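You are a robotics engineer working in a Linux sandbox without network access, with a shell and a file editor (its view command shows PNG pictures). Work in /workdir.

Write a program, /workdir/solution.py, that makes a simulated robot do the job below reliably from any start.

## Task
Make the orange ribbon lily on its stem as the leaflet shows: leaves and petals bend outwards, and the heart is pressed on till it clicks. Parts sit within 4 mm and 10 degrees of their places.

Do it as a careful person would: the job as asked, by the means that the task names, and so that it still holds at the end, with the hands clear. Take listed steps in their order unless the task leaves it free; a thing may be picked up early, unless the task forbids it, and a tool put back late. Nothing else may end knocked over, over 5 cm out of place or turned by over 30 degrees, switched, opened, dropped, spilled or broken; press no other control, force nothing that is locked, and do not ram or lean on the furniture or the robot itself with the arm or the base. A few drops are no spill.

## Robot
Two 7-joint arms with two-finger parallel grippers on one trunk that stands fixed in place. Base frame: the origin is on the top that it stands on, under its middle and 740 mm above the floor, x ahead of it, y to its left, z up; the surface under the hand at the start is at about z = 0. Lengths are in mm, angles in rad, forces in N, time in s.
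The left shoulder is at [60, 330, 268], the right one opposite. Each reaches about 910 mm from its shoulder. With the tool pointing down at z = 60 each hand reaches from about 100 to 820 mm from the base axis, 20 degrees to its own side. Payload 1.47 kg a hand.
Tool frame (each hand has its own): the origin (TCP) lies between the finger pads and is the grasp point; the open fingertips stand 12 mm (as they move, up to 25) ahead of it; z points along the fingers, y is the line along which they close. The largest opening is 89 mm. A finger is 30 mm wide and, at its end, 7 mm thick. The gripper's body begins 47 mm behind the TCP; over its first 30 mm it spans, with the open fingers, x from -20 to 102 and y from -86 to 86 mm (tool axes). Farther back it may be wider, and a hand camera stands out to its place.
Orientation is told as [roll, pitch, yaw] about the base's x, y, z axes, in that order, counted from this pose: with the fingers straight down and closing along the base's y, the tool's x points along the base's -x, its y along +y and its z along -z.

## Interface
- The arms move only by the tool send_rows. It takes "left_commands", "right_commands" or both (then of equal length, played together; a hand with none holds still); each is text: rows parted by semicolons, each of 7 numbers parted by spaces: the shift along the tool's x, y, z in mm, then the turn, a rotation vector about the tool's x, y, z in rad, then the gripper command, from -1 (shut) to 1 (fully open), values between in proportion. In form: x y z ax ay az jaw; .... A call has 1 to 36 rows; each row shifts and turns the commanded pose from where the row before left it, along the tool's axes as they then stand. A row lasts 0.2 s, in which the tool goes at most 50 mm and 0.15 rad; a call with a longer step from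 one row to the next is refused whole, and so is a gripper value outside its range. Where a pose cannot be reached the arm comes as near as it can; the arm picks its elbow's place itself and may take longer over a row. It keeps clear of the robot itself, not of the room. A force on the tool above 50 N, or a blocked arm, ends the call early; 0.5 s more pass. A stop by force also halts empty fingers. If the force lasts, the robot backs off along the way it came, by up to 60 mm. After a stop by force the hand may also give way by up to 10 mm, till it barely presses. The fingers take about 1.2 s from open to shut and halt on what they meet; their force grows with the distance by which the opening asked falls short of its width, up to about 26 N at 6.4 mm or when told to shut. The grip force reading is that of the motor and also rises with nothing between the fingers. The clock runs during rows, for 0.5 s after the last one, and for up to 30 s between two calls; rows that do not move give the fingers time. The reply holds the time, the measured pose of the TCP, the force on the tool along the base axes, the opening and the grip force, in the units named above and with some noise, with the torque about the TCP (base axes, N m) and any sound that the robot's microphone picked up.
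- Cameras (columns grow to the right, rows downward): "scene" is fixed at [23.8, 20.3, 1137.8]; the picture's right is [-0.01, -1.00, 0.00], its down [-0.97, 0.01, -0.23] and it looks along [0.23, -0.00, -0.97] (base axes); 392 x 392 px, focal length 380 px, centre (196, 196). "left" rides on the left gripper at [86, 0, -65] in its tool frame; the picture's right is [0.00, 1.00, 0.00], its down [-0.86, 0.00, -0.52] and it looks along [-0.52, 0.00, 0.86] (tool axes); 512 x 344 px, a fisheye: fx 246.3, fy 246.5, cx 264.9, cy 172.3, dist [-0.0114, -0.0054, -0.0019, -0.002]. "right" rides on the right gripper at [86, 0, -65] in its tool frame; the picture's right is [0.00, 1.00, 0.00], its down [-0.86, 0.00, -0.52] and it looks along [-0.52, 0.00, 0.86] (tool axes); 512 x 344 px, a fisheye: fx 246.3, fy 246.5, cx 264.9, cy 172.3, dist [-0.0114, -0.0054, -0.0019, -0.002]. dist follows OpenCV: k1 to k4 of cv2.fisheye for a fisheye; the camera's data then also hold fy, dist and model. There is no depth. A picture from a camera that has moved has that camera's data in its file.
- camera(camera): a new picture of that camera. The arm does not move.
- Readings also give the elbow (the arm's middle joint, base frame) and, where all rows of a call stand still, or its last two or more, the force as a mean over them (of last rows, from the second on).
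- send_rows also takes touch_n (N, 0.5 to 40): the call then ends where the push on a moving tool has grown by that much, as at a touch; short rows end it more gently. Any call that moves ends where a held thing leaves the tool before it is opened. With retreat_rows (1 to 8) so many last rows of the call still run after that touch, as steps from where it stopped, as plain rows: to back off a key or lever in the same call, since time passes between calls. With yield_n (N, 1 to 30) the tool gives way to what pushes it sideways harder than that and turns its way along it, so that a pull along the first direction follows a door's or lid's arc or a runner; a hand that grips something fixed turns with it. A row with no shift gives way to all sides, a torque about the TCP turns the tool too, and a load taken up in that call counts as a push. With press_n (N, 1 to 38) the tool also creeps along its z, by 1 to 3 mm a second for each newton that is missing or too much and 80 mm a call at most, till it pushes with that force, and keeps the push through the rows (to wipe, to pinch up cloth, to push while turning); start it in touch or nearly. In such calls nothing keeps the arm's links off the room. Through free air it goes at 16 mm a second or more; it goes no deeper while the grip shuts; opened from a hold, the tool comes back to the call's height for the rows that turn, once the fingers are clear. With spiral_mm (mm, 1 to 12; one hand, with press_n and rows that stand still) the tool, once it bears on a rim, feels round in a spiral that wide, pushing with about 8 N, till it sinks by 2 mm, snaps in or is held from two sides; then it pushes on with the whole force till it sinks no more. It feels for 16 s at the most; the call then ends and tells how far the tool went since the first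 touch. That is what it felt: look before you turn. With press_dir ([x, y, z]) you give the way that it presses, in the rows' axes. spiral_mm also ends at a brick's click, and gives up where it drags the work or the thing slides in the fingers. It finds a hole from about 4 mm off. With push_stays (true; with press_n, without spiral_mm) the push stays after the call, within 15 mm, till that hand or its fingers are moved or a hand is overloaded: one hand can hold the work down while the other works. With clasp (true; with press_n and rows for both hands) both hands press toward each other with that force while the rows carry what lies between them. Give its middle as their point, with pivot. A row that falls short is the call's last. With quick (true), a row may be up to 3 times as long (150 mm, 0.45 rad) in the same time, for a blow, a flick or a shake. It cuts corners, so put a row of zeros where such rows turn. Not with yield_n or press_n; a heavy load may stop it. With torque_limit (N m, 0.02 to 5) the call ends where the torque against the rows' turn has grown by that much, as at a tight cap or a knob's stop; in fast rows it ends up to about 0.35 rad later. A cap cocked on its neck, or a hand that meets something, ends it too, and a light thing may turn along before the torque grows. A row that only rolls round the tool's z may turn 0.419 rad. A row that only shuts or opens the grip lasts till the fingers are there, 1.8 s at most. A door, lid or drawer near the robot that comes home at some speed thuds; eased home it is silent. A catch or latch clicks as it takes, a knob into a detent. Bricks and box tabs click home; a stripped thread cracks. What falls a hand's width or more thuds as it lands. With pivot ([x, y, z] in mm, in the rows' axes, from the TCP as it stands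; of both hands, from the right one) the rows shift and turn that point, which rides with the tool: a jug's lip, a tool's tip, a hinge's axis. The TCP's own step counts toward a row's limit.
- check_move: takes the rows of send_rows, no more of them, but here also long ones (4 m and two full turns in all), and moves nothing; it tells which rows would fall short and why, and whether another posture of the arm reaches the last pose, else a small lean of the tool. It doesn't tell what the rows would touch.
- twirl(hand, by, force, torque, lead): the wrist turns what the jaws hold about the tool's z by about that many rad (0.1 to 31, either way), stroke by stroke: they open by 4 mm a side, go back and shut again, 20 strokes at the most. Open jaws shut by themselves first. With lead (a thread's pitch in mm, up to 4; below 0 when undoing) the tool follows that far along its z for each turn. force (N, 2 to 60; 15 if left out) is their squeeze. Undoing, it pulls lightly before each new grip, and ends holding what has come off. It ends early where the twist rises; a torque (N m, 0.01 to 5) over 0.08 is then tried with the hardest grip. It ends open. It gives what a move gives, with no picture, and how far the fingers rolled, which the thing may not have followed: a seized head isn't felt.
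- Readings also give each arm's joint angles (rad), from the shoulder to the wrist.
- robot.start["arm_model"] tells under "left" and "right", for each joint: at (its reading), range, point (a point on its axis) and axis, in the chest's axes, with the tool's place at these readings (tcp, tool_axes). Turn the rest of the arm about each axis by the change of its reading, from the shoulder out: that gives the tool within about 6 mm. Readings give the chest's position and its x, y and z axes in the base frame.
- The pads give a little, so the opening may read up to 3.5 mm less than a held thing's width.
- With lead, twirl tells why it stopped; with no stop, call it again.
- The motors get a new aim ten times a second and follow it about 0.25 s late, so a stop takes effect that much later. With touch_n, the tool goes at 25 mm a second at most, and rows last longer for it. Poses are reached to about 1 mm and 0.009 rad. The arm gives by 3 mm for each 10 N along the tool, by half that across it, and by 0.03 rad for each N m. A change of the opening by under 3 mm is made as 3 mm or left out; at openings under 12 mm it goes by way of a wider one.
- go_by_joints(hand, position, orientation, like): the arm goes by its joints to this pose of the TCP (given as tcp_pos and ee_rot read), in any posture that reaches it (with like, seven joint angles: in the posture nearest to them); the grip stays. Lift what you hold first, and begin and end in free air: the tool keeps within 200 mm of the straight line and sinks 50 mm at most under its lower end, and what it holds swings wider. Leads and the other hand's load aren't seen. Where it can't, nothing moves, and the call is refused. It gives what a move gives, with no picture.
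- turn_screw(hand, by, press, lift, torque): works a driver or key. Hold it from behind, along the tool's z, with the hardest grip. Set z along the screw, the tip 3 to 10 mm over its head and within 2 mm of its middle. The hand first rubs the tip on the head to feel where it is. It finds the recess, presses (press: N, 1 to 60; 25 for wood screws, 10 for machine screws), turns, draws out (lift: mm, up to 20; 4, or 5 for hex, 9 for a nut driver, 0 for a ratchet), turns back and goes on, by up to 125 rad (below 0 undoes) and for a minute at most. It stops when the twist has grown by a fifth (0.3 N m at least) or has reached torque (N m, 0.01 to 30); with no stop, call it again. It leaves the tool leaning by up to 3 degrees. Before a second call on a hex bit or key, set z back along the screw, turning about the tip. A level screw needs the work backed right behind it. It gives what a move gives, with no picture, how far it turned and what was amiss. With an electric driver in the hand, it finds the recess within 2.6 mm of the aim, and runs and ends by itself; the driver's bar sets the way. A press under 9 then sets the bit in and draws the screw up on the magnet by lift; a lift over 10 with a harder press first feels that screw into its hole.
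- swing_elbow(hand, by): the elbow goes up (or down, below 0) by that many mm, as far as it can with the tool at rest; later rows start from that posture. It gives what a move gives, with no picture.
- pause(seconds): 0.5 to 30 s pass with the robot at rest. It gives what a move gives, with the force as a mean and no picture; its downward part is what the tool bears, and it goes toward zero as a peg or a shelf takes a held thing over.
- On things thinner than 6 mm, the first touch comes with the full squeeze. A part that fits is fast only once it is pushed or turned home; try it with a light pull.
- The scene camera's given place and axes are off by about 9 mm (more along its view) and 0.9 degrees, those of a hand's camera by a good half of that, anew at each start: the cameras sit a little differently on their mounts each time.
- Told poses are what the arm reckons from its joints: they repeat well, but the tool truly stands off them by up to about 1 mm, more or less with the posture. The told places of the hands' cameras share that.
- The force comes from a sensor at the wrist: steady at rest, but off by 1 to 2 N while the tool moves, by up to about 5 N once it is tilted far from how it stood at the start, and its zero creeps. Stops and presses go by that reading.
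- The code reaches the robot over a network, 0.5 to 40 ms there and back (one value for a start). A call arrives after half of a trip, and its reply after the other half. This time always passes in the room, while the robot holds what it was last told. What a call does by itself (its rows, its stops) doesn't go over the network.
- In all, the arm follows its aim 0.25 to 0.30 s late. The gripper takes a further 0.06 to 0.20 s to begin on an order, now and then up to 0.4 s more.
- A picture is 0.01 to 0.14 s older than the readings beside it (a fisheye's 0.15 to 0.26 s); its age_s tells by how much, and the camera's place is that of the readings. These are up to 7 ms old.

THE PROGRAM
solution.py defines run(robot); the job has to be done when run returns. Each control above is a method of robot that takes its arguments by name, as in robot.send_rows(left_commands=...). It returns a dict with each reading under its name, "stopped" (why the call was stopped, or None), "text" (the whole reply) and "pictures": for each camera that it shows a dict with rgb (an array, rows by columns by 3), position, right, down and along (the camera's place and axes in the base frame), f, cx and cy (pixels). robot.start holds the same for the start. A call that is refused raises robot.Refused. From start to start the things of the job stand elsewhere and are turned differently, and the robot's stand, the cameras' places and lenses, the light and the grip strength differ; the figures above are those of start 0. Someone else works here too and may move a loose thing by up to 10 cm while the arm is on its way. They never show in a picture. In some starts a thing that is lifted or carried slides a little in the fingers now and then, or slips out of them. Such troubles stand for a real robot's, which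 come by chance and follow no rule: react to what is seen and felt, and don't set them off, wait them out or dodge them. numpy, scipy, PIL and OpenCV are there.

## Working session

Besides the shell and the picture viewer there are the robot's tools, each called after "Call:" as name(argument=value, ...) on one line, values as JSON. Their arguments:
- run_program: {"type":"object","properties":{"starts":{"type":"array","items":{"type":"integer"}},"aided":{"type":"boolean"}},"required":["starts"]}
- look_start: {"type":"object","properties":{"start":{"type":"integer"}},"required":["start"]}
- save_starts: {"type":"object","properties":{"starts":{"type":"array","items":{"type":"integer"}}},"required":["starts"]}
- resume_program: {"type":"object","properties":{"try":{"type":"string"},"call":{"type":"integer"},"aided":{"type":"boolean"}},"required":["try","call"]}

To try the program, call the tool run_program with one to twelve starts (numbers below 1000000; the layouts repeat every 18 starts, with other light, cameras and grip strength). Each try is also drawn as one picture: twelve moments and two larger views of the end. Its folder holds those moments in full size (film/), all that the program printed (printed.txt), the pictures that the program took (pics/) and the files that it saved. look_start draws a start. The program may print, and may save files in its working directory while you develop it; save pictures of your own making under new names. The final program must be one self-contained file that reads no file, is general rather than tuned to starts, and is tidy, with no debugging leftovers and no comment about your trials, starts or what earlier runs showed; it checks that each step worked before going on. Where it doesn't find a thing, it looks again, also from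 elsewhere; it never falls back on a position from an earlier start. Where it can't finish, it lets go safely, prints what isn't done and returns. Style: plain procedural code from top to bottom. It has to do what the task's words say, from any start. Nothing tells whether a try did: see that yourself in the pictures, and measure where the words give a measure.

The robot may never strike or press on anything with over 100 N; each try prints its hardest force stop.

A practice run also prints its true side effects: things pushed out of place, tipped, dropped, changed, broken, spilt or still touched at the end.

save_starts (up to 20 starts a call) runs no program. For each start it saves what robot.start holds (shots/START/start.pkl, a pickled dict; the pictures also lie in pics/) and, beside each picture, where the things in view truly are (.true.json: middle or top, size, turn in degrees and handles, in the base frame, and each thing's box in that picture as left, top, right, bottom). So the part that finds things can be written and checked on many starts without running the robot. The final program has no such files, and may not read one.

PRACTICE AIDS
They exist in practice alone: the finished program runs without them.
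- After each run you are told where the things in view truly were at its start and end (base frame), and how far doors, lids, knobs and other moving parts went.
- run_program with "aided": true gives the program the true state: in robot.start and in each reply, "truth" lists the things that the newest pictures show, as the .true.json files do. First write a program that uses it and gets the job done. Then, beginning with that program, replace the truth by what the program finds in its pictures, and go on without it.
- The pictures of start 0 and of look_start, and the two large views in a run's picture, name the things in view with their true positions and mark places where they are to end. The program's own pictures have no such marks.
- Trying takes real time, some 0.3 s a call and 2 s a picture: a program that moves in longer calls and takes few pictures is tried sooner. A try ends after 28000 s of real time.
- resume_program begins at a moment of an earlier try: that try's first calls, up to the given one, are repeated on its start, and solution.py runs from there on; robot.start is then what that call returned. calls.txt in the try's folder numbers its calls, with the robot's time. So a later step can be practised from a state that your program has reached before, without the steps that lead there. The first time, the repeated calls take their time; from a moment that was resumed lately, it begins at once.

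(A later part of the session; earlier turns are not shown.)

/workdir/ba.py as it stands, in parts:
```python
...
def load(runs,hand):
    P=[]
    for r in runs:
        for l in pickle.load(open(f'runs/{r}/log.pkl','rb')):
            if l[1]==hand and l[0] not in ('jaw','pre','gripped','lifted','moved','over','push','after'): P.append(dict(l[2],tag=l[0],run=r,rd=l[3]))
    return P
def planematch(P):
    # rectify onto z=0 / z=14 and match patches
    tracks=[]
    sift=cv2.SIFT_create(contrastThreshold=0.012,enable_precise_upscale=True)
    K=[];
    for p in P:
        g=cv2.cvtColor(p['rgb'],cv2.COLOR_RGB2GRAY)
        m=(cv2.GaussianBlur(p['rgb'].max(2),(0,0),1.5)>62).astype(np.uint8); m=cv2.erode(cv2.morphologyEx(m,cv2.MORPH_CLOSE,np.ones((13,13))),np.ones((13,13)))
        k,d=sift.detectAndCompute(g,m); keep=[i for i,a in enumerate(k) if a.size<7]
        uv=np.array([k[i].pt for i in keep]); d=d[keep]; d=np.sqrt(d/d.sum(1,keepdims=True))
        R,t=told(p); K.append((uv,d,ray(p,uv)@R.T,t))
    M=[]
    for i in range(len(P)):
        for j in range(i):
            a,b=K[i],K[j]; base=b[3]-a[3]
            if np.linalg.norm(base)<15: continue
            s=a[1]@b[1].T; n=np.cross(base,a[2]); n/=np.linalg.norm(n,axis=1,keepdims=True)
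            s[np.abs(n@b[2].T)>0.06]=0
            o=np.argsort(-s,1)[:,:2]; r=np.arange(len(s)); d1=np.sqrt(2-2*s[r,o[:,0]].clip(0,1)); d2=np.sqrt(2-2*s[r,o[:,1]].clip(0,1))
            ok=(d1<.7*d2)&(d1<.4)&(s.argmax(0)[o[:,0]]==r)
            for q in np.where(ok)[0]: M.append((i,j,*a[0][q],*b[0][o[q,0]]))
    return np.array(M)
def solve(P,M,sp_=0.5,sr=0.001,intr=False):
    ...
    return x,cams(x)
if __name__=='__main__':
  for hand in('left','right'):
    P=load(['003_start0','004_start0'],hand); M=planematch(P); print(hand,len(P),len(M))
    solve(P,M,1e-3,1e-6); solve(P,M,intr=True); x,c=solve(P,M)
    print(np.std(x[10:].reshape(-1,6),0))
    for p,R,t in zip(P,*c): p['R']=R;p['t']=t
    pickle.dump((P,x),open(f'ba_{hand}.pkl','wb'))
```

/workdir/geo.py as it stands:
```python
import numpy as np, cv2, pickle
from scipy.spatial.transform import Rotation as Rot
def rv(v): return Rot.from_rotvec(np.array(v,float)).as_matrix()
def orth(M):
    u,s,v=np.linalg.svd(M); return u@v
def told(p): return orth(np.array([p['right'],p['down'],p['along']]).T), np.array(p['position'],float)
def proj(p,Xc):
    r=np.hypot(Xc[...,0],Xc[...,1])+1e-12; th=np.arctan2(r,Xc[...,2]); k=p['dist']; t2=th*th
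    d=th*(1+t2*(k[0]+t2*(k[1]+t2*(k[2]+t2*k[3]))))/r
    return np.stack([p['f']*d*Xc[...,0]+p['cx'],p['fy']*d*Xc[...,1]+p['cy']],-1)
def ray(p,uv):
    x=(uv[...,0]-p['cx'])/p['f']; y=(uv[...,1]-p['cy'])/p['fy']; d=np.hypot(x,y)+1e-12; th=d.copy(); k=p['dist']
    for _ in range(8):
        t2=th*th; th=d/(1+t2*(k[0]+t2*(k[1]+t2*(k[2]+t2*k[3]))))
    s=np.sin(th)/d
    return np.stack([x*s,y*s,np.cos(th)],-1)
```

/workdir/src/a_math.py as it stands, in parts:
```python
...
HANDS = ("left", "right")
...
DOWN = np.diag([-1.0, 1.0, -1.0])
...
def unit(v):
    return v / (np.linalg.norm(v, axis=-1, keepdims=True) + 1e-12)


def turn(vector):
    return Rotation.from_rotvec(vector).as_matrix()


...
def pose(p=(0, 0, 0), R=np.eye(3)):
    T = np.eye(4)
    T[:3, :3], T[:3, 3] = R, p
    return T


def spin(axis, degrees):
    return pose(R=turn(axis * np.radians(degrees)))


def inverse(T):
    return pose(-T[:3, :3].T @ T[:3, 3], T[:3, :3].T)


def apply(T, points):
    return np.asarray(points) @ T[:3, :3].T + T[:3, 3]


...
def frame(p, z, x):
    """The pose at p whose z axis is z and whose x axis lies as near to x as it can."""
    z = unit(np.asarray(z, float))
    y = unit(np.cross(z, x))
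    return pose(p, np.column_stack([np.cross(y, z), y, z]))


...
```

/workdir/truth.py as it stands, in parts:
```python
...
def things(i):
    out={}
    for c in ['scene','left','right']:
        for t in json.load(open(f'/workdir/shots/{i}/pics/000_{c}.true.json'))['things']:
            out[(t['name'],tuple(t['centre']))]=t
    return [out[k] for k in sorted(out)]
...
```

```bash
cd /workdir; python3 - <<'E'
s=open('ba.py').read()
s=s[:s.index("if __name__")]+'''if __name__=='__main__':
 for run in sys.argv[1:]:
  for hand in('left','right'):
    P=load([run],hand); M=planematch(P); print(run,hand,len(P),len(M),P[0]['f'],P[0]['cx'],P[0]['cy'],P[0]['dist'])
    solve(P,M,1e-3,1e-6); solve(P,M,intr=True); x,c=solve(P,M)
    print(np.std(x[10:].reshape(-1,6),0))
    for p,R,t in zip(P,*c): p['R']=R;p['t']=t
    pickle.dump((P,x),open(f'ba_{run}_{hand}.pkl','wb'))
'''
s=s.replace("d1<.7*d2)&(d1<.4)","d1<.6*d2)&(d1<.33)")
open('ba.py','w').write(s)
E
export OMP_NUM_THREADS=1 OPENBLAS_NUM_THREADS=1; python3 ba.py 006_start0 > o1 & python3 ba.py 006_start18 > o2; wait; cat o1 o2
```

```text
006_start0 left 47 8179 246.3 264.9 172.3 [-0.0114 -0.0054 -0.0019 -0.002 ]
n 8179 med 0.338 rot [0.0051 0.     0.0056] t [-1.62 -3.1   2.46] intr [0. 0. 0.] sd [ 0.03  0.03  0.03  0.04  0.05  0.07 10.   10.   10.  ]
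n 8179 med 0.243 rot [0.0052 0.0042 0.0049] t [-1.6  -3.07  2.48] intr [-0.01  1.    0.11] sd [0.17 0.19 0.09 0.1  0.18 0.29 0.1  0.22 0.21]
n 8179 med 0.243 rot [0.0055 0.0001 0.005 ] t [-1.67 -3.07  2.45] intr [0. 0. 0.] sd [ 0.06  0.06  0.09  0.1   0.18  0.27 10.   10.   10.  ]
[0.28920412 0.22412786 0.25878891 0.3409385  0.36116532 0.39003467]
006_start0 right 47 8665 246.3 264.9 172.3 [-0.0114 -0.0054 -0.0019 -0.002 ]
n 8665 med 0.388 rot [ 0.0074 -0.0025 -0.0001] t [-0.16 -5.33 -6.31] intr [0. 0. 0.] sd [ 0.03  0.03  0.03  0.05  0.06  0.07 10.   10.   10.  ]
n 8665 med 0.266 rot [ 0.0057 -0.0005 -0.0006] t [ 0.14 -4.87 -5.19] intr [-0.66  0.54  0.62] sd [0.16 0.19 0.08 0.11 0.19 0.3  0.12 0.22 0.22]
n 8665 med 0.257 rot [ 0.0074 -0.0029 -0.0005] t [ 0.12 -5.01 -6.52] intr [0. 0. 0.] sd [ 0.06  0.06  0.08  0.1   0.18  0.24 10.   10.   10.  ]
[0.32114157 0.34456941 0.25372169 0.31991724 0.413598   0.42320834]
006_start18 left 48 7230 246.3 264.9 172.3 [-0.0114 -0.0054 -0.0019 -0.002 ]
n 7230 med 0.327 rot [-0.0017  0.0114  0.0034] t [-2.46 -0.27  3.58] intr [0. 0. 0.] sd [ 0.04  0.03  0.03  0.04  0.05  0.08 10.   10.   10.  ]
n 7230 med 0.249 rot [-0.0032  0.0153  0.003 ] t [-2.42 -0.14  2.71] intr [0.3  0.9  0.36] sd [0.19 0.2  0.09 0.1  0.18 0.29 0.11 0.23 0.24]
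n 7230 med 0.252 rot [-0.0016  0.0116  0.0032] t [-2.49 -0.16  3.07] intr [0. 0. 0.] sd [ 0.06  0.06  0.09  0.1   0.18  0.27 10.   10.   10.  ]
[0.20433453 0.20367119 0.25392245 0.28124451 0.30461119 0.40825068]
006_start18 right 49 8906 246.3 264.9 172.3 [-0.0114 -0.0054 -0.0019 -0.002 ]
n 8906 med 0.347 rot [ 0.0037 -0.0008  0.0032] t [4.38 5.73 5.72] intr [0. 0. 0.] sd [ 0.03  0.03  0.02  0.04  0.05  0.06 10.   10.   10.  ]
n 8906 med 0.295 rot [ 0.0063 -0.0011  0.0033] t [4.55 5.54 2.49] intr [ 1.82  0.09 -1.  ] sd [0.17 0.2  0.08 0.1  0.18 0.29 0.13 0.23 0.23]
n 8906 med 0.269 rot [ 0.004  -0.0016  0.0033] t [4.58 5.82 5.65] intr [0. 0. 0.] sd [ 0.06  0.06  0.08  0.09  0.17  0.23 10.   10.   10.  ]
[0.24296037 0.20928543 0.30577057 0.32263579 0.33959992 0.32274444]
```

```bash
cd /workdir; cat > src/b_mesh.py <<'E'


# ---------------------------------------------------------------- meshes

PLAIN, RED, GREEN, BLACK, CLAY = range(5)


def loft(loops, paint, closed=True):
    """The skin over a row of loops of points; closed ones run counter-clockwise and are capped."""
    loops = np.array(loops, float)
    n, m = loops.shape[:2]
    index = np.arange(n * m).reshape(n, m)
    if closed:
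        index = np.column_stack([index, index[:, 0]])
    a, b, c, d = (k.ravel() for k in (index[:-1, :-1], index[:-1, 1:], index[1:, 1:], index[1:, :-1]))
    faces = [np.column_stack([a, b, c]), np.column_stack([a, c, d])]
    if closed:
        fan = np.column_stack([np.zeros(m - 2, int), np.arange(1, m - 1), np.arange(2, m)])
        faces += [fan[:, ::-1], fan + (n - 1) * m]
    faces = np.vstack(faces)
    return loops.reshape(-1, 3), faces, np.full(len(faces), paint)


def oblong(x, y, half_x, half_y, z):
    return [[x + i * half_x, y + j * half_y, z] for i, j in ((1, -1), (1, 1), (-1, 1), (-1, -1))]


def box(low, high, paint=PLAIN):
    (x, y, _), (half_x, half_y, _) = np.add(low, high) / 2, np.subtract(high, low) / 2
    return loft([oblong(x, y, half_x, half_y, z) for z in (low[2], high[2])], paint)


def polygon(radius, z, corners, phase=0.0):
    angle = 2 * np.pi * (np.arange(corners) + phase) / corners
    return np.column_stack([radius * np.cos(angle), radius * np.sin(angle), np.full(corners, z)])


def lathe(profile, paint, corners=24, phase=0.0):
    return loft([polygon(radius, z, corners, phase) for radius, z in profile], paint)


def mark(loop, paint=PLAIN):
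    """A flat patch, such as the mouth of a hole."""
    m = len(loop)
    faces = np.column_stack([np.zeros(m - 2, int), np.arange(1, m - 1), np.arange(2, m)])
    return np.array(loop, float), faces, np.full(m - 2, paint)


def placed(T, piece):
    return apply(T, piece[0]), piece[1], piece[2]


def mesh(pieces):
    """Join pieces, and list each edge with the faces on its two sides."""
    first = np.cumsum([0] + [len(piece[0]) for piece in pieces])
    V = np.vstack([piece[0] for piece in pieces])
    F = np.vstack([piece[1] + k for piece, k in zip(pieces, first)])
    paint = np.concatenate([piece[2] for piece in pieces])
    normal = unit(np.cross(V[F[:, 1]] - V[F[:, 0]], V[F[:, 2]] - V[F[:, 0]]))
    pairs = np.sort(F[:, [0, 1, 1, 2, 2, 0]].reshape(-1, 2), 1)
    key = pairs[:, 0] * len(V) + pairs[:, 1]
    one = np.unique(key, return_index=True)[1]
    other = len(key) - 1 - np.unique(key[::-1], return_index=True)[1]
    sides = np.column_stack([one, other]) // 3
    crease = np.sum(normal[sides[:, 0]] * normal[sides[:, 1]], 1) < 0.62
    return dict(V=V, F=F, paint=paint, normal=normal, centroid=V[F].mean(1), edges=pairs[one], sides=sides,
                rim=one == other, crease=crease, middle=(V.min(0) + V.max(0)) / 2)
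E
cat > src/d_vision.py <<'E'


# ---------------------------------------------------------------- pictures, and fitting meshes to their edges

def project(view, points):
    """Pixels of points of the base frame in a fisheye picture."""
    P = (points - view["camera"][:3, 3]) @ view["camera"][:3, :3]
    r = np.hypot(P[..., 0], P[..., 1]) + 1e-9
    angle = np.arctan2(r, P[..., 2])
    scale = angle * np.polyval(view["lens"], np.minimum(angle, 1.4) ** 2) / r
    return P[..., :2] * scale[..., None] * view["focal"] + view["centre"]


def rays(view, pixels):
    """Directions in the base frame along which these pixels look."""
    xy = (np.asarray(pixels, float) - view["centre"]) / view["focal"]
    r = np.linalg.norm(xy, axis=-1) + 1e-9
    angle = r
    for _ in range(5):
        angle = r / np.polyval(view["lens"], np.minimum(angle, 1.4) ** 2)
    P = np.concatenate([xy * (np.sin(angle) / r)[..., None], np.cos(angle)[..., None]], -1)
    return P @ view["camera"][:3, :3].T


def sample(image, pixels):
    pixels = pixels.astype(np.float32)
    return cv2.remap(image, pixels[..., 0], pixels[..., 1], cv2.INTER_LINEAR, borderMode=cv2.BORDER_REPLICATE)


def ramp(value, low, high):
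    return np.clip((value - low) / (high - low), 0, 1)


def paints(rgb):
    """For each paint, how much every pixel looks like it."""
    r, g, b = cv2.GaussianBlur(rgb, (0, 0), 0.6).transpose(2, 0, 1)
    redness = (r - g) / (r + g + 12)
    red = ramp(redness, 0.24, 0.44) * ramp(r - g, 10, 22)
    green = ramp((g - np.maximum(r, b)) / (g + 12), 0.06, 0.2)
    black = ramp(np.maximum(r, g), 85, 55) * (1 - red) * (1 - green)
    return np.dstack([0 * r, red, green, black, ramp(redness, 0.1, 0.2)]).astype(np.float32)


def inside_picture(view, pixels):
    height, width = view["rgb"].shape[:2]
    return (np.all((pixels > 3) & (pixels < (width - 4, height - 4)), -1)
            & (np.linalg.norm(pixels - view["centre"], axis=-1) < 248))


def crossings(eye, points, triangles):
    """For each line of sight through a point: does it cross a triangle at all, and does it before the point?"""
    if not len(triangles) or not len(points):
        return np.zeros(len(points), bool), np.zeros(len(points), bool)
    P, corners = points - eye, triangles - eye
    axis = unit(unit(P).mean(0))
    cone = np.arccos(np.clip((unit(P) @ axis).min(), -1, 1))
    ways = unit(corners)
    span = np.linalg.norm(ways - np.roll(ways, 1, 1), axis=2).max(1)
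    corners = corners[np.arccos(np.clip(ways @ axis, -1, 1)).min(1) < cone + 1.2 * span]
    planes = np.cross(corners, np.roll(corners, -1, 1))
    planes /= np.sum(planes[:, 0] * corners[:, 2], 1)[:, None, None] + 1e-9
    u, v, w = (P @ planes[:, k].T for k in range(3))
    crossed = (u > 0) & (v > 0) & (w > 0)
    before = u + v + w > 1 + 0.8 / np.linalg.norm(P, axis=1)[:, None]
    return crossed.any(1), (crossed & before).any(1)


def triangles_of(things):
    return np.concatenate([np.zeros((0, 3, 3))] + [apply(T, shape["V"])[shape["F"]] for shape, T in things])


def outline(shape, T, view, cover, spacing):
    """Visible points on the edges of a mesh: in its frame, with their outward directions in the picture, and paints."""
    eye = view["camera"][:3, 3]
    facing = np.sum(shape["normal"] * (apply(inverse(T), eye) - shape["centroid"]), 1) > 0
    a, b = facing[shape["sides"]].T
    chosen = shape["rim"] | (a != b) | (shape["crease"] & a & b)
    ends = shape["V"][shape["edges"][chosen]]
    face = np.where(a, *shape["sides"].T)[chosen]
    pixels = project(view, apply(T, ends))
    length = np.linalg.norm(pixels[:, 1] - pixels[:, 0], axis=1) + 1e-6
    total = np.cumsum(length)
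    along = np.arange(spacing / 2, total[-1], spacing)
    k = np.searchsorted(total, along)
    way = ends[k, 1] - ends[k, 0]
    points = ends[k, 1] - way * ((total[k] - along) / length[k])[:, None]
    world = apply(T, points)
    out = unit(np.cross(way @ T[:3, :3].T, world - eye))
    out *= np.sign(np.sum(out * (world - apply(T, shape["centroid"][face[k]])), 1))[:, None]
    pixels = project(view, world)
    keep = inside_picture(view, pixels)
    backed, hidden = crossings(eye, world + 0.15 * out, triangles_of([(shape, T)]))
    keep &= ~hidden
    keep[keep] = ~crossings(eye, (world + 0.4 * out)[keep], cover)[1]
    tangent = unit(project(view, apply(T, points + 0.05 * unit(way))) - pixels)
    normal = tangent[:, ::-1] * (1, -1)
    normal *= np.sign(np.sum(normal * (project(view, world + 0.1 * out) - pixels), 1))[:, None]
    paint = np.where(backed, PLAIN, shape["paint"][face[k]])
    return points[keep], normal[keep], paint[keep]


def find_edges(view, pixels, normal, paint, reach):
    """Along each normal the likeliest edge within reach: its offset in pixels, and how much to trust it."""
    steps = np.arange(-reach - 2, reach + 2.1, 0.5)
    line = pixels[:, None] + steps[:, None] * normal[:, None]
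    side = normal[:, None, ::-1] * (0.7, -0.7)
    colour = (sample(view["rgb"], line + side) + sample(view["rgb"], line - side)) / 2
    slope = np.linalg.norm(colour[:, 4:] - colour[:, :-4] + colour[:, 3:-1] - colour[:, 1:-3], axis=2)
    rows = np.arange(len(pixels))
    painted = np.dstack([sample(view["paint"][..., :4], line), sample(view["paint"][..., 4], line)])[rows, :, paint]
    leaves = np.clip(painted[:, :-8] - painted[:, 8:], 0, 1)
    before, middle, after = slope[:, 1:-3], slope[:, 2:-2], slope[:, 3:-1]
    trust = np.where(paint[:, None] == PLAIN, 0.5, 0.15 + 0.85 * leaves) * middle / (middle + 40)
    trust *= (middle >= before) & (middle > after) & (middle > 12)
    k = np.argmax(trust * np.exp(-0.5 * (steps[4:-4] / (0.7 * reach)) ** 2), 1)
    before, middle, after = before[rows, k], middle[rows, k], after[rows, k]
    fraction = np.clip(0.5 * (before - after) / (before - 2 * middle + after - 1e-6), -0.5, 0.5)
    return steps[4:-4][k] + 0.5 * fraction, trust[rows, k]
E
cat > off.py <<'E'
# offline helpers: calibrated views and shape fitting
exec(open('/workdir/src/a_math.py').read()+open('/workdir/src/b_mesh.py').read()+open('/workdir/src/d_vision.py').read())
import pickle
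CAM=frame([86,0,-65],[-.5176,0,.8556],Y)
def orth(M):
    u,s,v=np.linalg.svd(M); return u@v
def mkview(p,cam=None):
    told=pose(p['position'],orth(np.array([p['right'],p['down'],p['along']]).T))
    rgb=p['rgb'].astype(np.float32)
    return dict(rgb=rgb,paint=paints(rgb),told=told,camera=told if cam is None else cam,lens=np.r_[p['dist'][::-1],1],focal=np.array([p['f'],p['fy']]),centre=np.array([p['cx'],p['cy']]))
def baviews(run,hand):
    P,x=pickle.load(open(f'/workdir/ba_{run}_{hand}.pkl','rb')); out=[]
    for p in P:
        v=mkview(p,pose(p['t'],p['R'])); v.update(tag=p['tag'],rd=p['rd'],hand=hand,run=run,mount=pose(x[3:6],turn(x[:3]/200))); out.append(v)
    return out
def draw(view,things,size=70,scale=5,centre=None,cover=np.zeros((0,3,3)),gamma=1):
    c=project(view,apply(things[0][1],things[0][0]['middle'])) if centre is None else np.array(centre)
    M=np.array([[1/scale,0,c[0]-size],[0,1/scale,c[1]-size]])
    im=cv2.warpAffine(255*(view['rgb']/255)**gamma,M,(int(2*size*scale),)*2,flags=cv2.INTER_CUBIC|cv2.WARP_INVERSE_MAP).clip(0,255).astype(np.uint8)[:,:,::-1].copy()
    for sh,T in things:
        pts,n,pa=outline(sh,T,view,cover,1.5); uv=(project(view,apply(T,pts))-c+size)*scale
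        for u,k in zip(uv,pa): cv2.circle(im,tuple(np.round(u*8).astype(int)),6,(255,255,0) if k else (0,255,255),-1,cv2.LINE_AA,3)
    return im
def sheet(ims,out,cols):
    ims=list(ims)
    while len(ims)%cols: ims.append(ims[0]*0)
    cv2.imwrite(out,np.vstack([np.hstack(ims[i:i+cols]) for i in range(0,len(ims),cols)]))
def shapefit(build,par,free,groups,reaches,shift=0.3,prior={},cover=None,dof=np.ones(6),verbose=True,bias=True):
    """groups: list of [T,[views]]; fits shape params, poses, per-view shifts and an edge bias"""
    par=dict(par); ns=len(free); nv=sum(len(g[1]) for g in groups); N=ns+6*len(groups)+2*nv+1; x0={k:par[k] for k in free}
    for g in groups:
        for v in g[1]: v.setdefault('sh',{}).setdefault(id(g),np.zeros(2))
    b=0
    for reach in reaches:
        pcs=build(par); sh=mesh(pcs); dV=[(np.vstack([q[0] for q in build({**par,k:par[k]+1e-3})])-sh['V'])/1e-3 for k in free]
        H=np.zeros((N,N)); G=np.zeros(N); iv=0; E=[]
        for gi,g in enumerate(groups):
            T=g[0]; c=apply(T,sh['middle'])
            for v in g[1]:
                pts,n,pa=outline(sh,T,v,cover(v) if cover else np.zeros((0,3,3)),1.5); o=ns+6*len(groups)+2*iv; iv+=1; s=v['sh'][id(g)]
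                H[o,o]+=1/shift**2;H[o+1,o+1]+=1/shift**2; G[o:o+2]-=s/shift**2
                if len(pts)<5: continue
                # shape derivative: find the edge that each point lies on
                A,B=sh['V'][sh['edges'][:,0]],sh['V'][sh['edges'][:,1]]; d=B-A
                t=np.clip(((pts[:,None]-A)*d).sum(2)/((d*d).sum(1)+1e-12),0,1); k=np.linalg.norm(pts[:,None]-A-t[...,None]*d,axis=2).argmin(1); t=t[np.arange(len(k)),k][:,None]
                W=apply(T,pts); uv=project(v,W); gr=np.stack([((project(v,W+.01*e)-uv)*n).sum(1)/.01 for e in np.eye(3)],1)
                off,w=find_edges(v,uv+s+n*(b*(pa>0))[:,None],n,pa,reach); sig=max(.35,reach/4); w=w/(1+(off/sig)**2)**2/sig**2
                J=np.zeros((len(pts),N)); gl=gr@T[:3,:3]
                for i,D in enumerate(dV): J[:,i]=((D[sh['edges'][k,0]]*(1-t)+D[sh['edges'][k,1]]*t)*gl).sum(1)
                J[:,ns+6*gi:ns+6*gi+6]=np.c_[np.cross(W-c,gr),gr]*dof; J[:,o:o+2]=n; J[:,-1]=(pa>0)*bias
                H+=J.T@(J*w[:,None]); G+=J.T@(w*off); E.append(off[w>0])
            i=np.arange(6)+ns+6*gi; H[i,i]+=[30,30,30,.03,.03,.03]
        for i,k in enumerate(free):
            sd=prior.get(k,3.); H[i,i]+=1/sd**2+.1; G[i]+=(x0[k]-par[k])/sd**2
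        H[-1,-1]+=10 if reach<=2 else 1e6
        dx=np.linalg.solve(H,G); b+=dx[-1]; iv=0
        for i,k in enumerate(free): par[k]+=dx[i]
        for gi,g in enumerate(groups):
            d=dx[ns+6*gi:ns+6*gi+6]; c=apply(g[0],sh['middle']); g[0]=pose(c+d[3:],turn(d[:3]))@pose(-c)@g[0]
            for v in g[1]: o=ns+6*len(groups)+2*iv; iv+=1; v['sh'][id(g)]=v['sh'][id(g)]+dx[o:o+2]
    E=np.concatenate(E); sd=np.sqrt(np.diag(np.linalg.inv(H)))
    if verbose: print('med',np.median(abs(E)).round(3),'bias',round(b,3),' '.join(f'{k}={par[k]:.3f}({sd[i]:.2f})' for i,k in enumerate(free)))
    return par
E
cat > t.py <<'E'
from off import *
VS={(r,h):baviews(r,h) for r in('006_start0','006_start18') for h in HANDS}
# nominal mount from readings
def rpy(r): return Rotation.from_euler('xyz',r).as_matrix()@DOWN
for h in HANDS:
    Ms=[inverse(pose(v['rd'][h+'_tcp_pos'],rpy(v['rd'][h+'_ee_rot'])))@v['told'] for v in VS['006_start0',h]]
    print(np.mean(Ms,0).round(4), np.std([m[:3,3] for m in Ms],0))
# median picture: fingers stay
ims=[]
for k,vs in VS.items():
    m=np.percentile(np.array([v['rgb'] for v in vs]),65,axis=0).astype(np.float32); v=dict(vs[0],rgb=m,paint=paints(m),camera=CAM@vs[0]['mount']); ims.append(v)
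pickle.dump(ims,open('fing.pkl','wb'))
def build(p):
    out=[]
    for T in(np.eye(4),spin(Z,180)):
        out+=[placed(T,box([-p['w'],44.45+p['pad'],p['z0']],[p['w'],44.45+p['t'],p['z1']],BLACK)),placed(T,box([-p['pw'],44.45,p['z0']+1],[p['pw'],44.45+p['pad'],p['pz']],BLACK)),placed(T,box([-p['rw'],44.45+p['t'],p['z0']],[p['rw'],44.45+p['rt'],p['rz']],BLACK))]
    return out
par=dict(w=16,pad=1.5,t=6,z0=-26,z1=12,pw=15,pz=11,rw=7,rt=12,rz=1)
sh=mesh(build(par))
sheet([draw(v,[(sh,np.eye(4))],65,6,c,gamma=.6) for v in ims[::3] for c in((140,280),(390,280))],'v/a.png',2)
E
python3 t.py
```

```text
[[-5.00000e-04 -8.55900e-01 -5.17100e-01  8.63618e+01]
 [ 1.00000e+00 -4.00000e-04 -3.00000e-04  5.15000e-02]
 [ 1.00000e-04 -5.17100e-01  8.55900e-01 -6.32487e+01]
 [ 0.00000e+00  0.00000e+00  0.00000e+00  1.00000e+00]] [0.49732538 0.2080881  0.16256796]
[[-4.00000e-04 -8.55800e-01 -5.17200e-01  8.62988e+01]
 [ 1.00000e+00 -2.00000e-04 -4.00000e-04  1.07400e-01]
 [ 2.00000e-04 -5.17200e-01  8.55800e-01 -6.55502e+01]
 [ 0.00000e+00  0.00000e+00  0.00000e+00  1.00000e+00]] [0.49537953 0.42136459 0.2105322 ]
```

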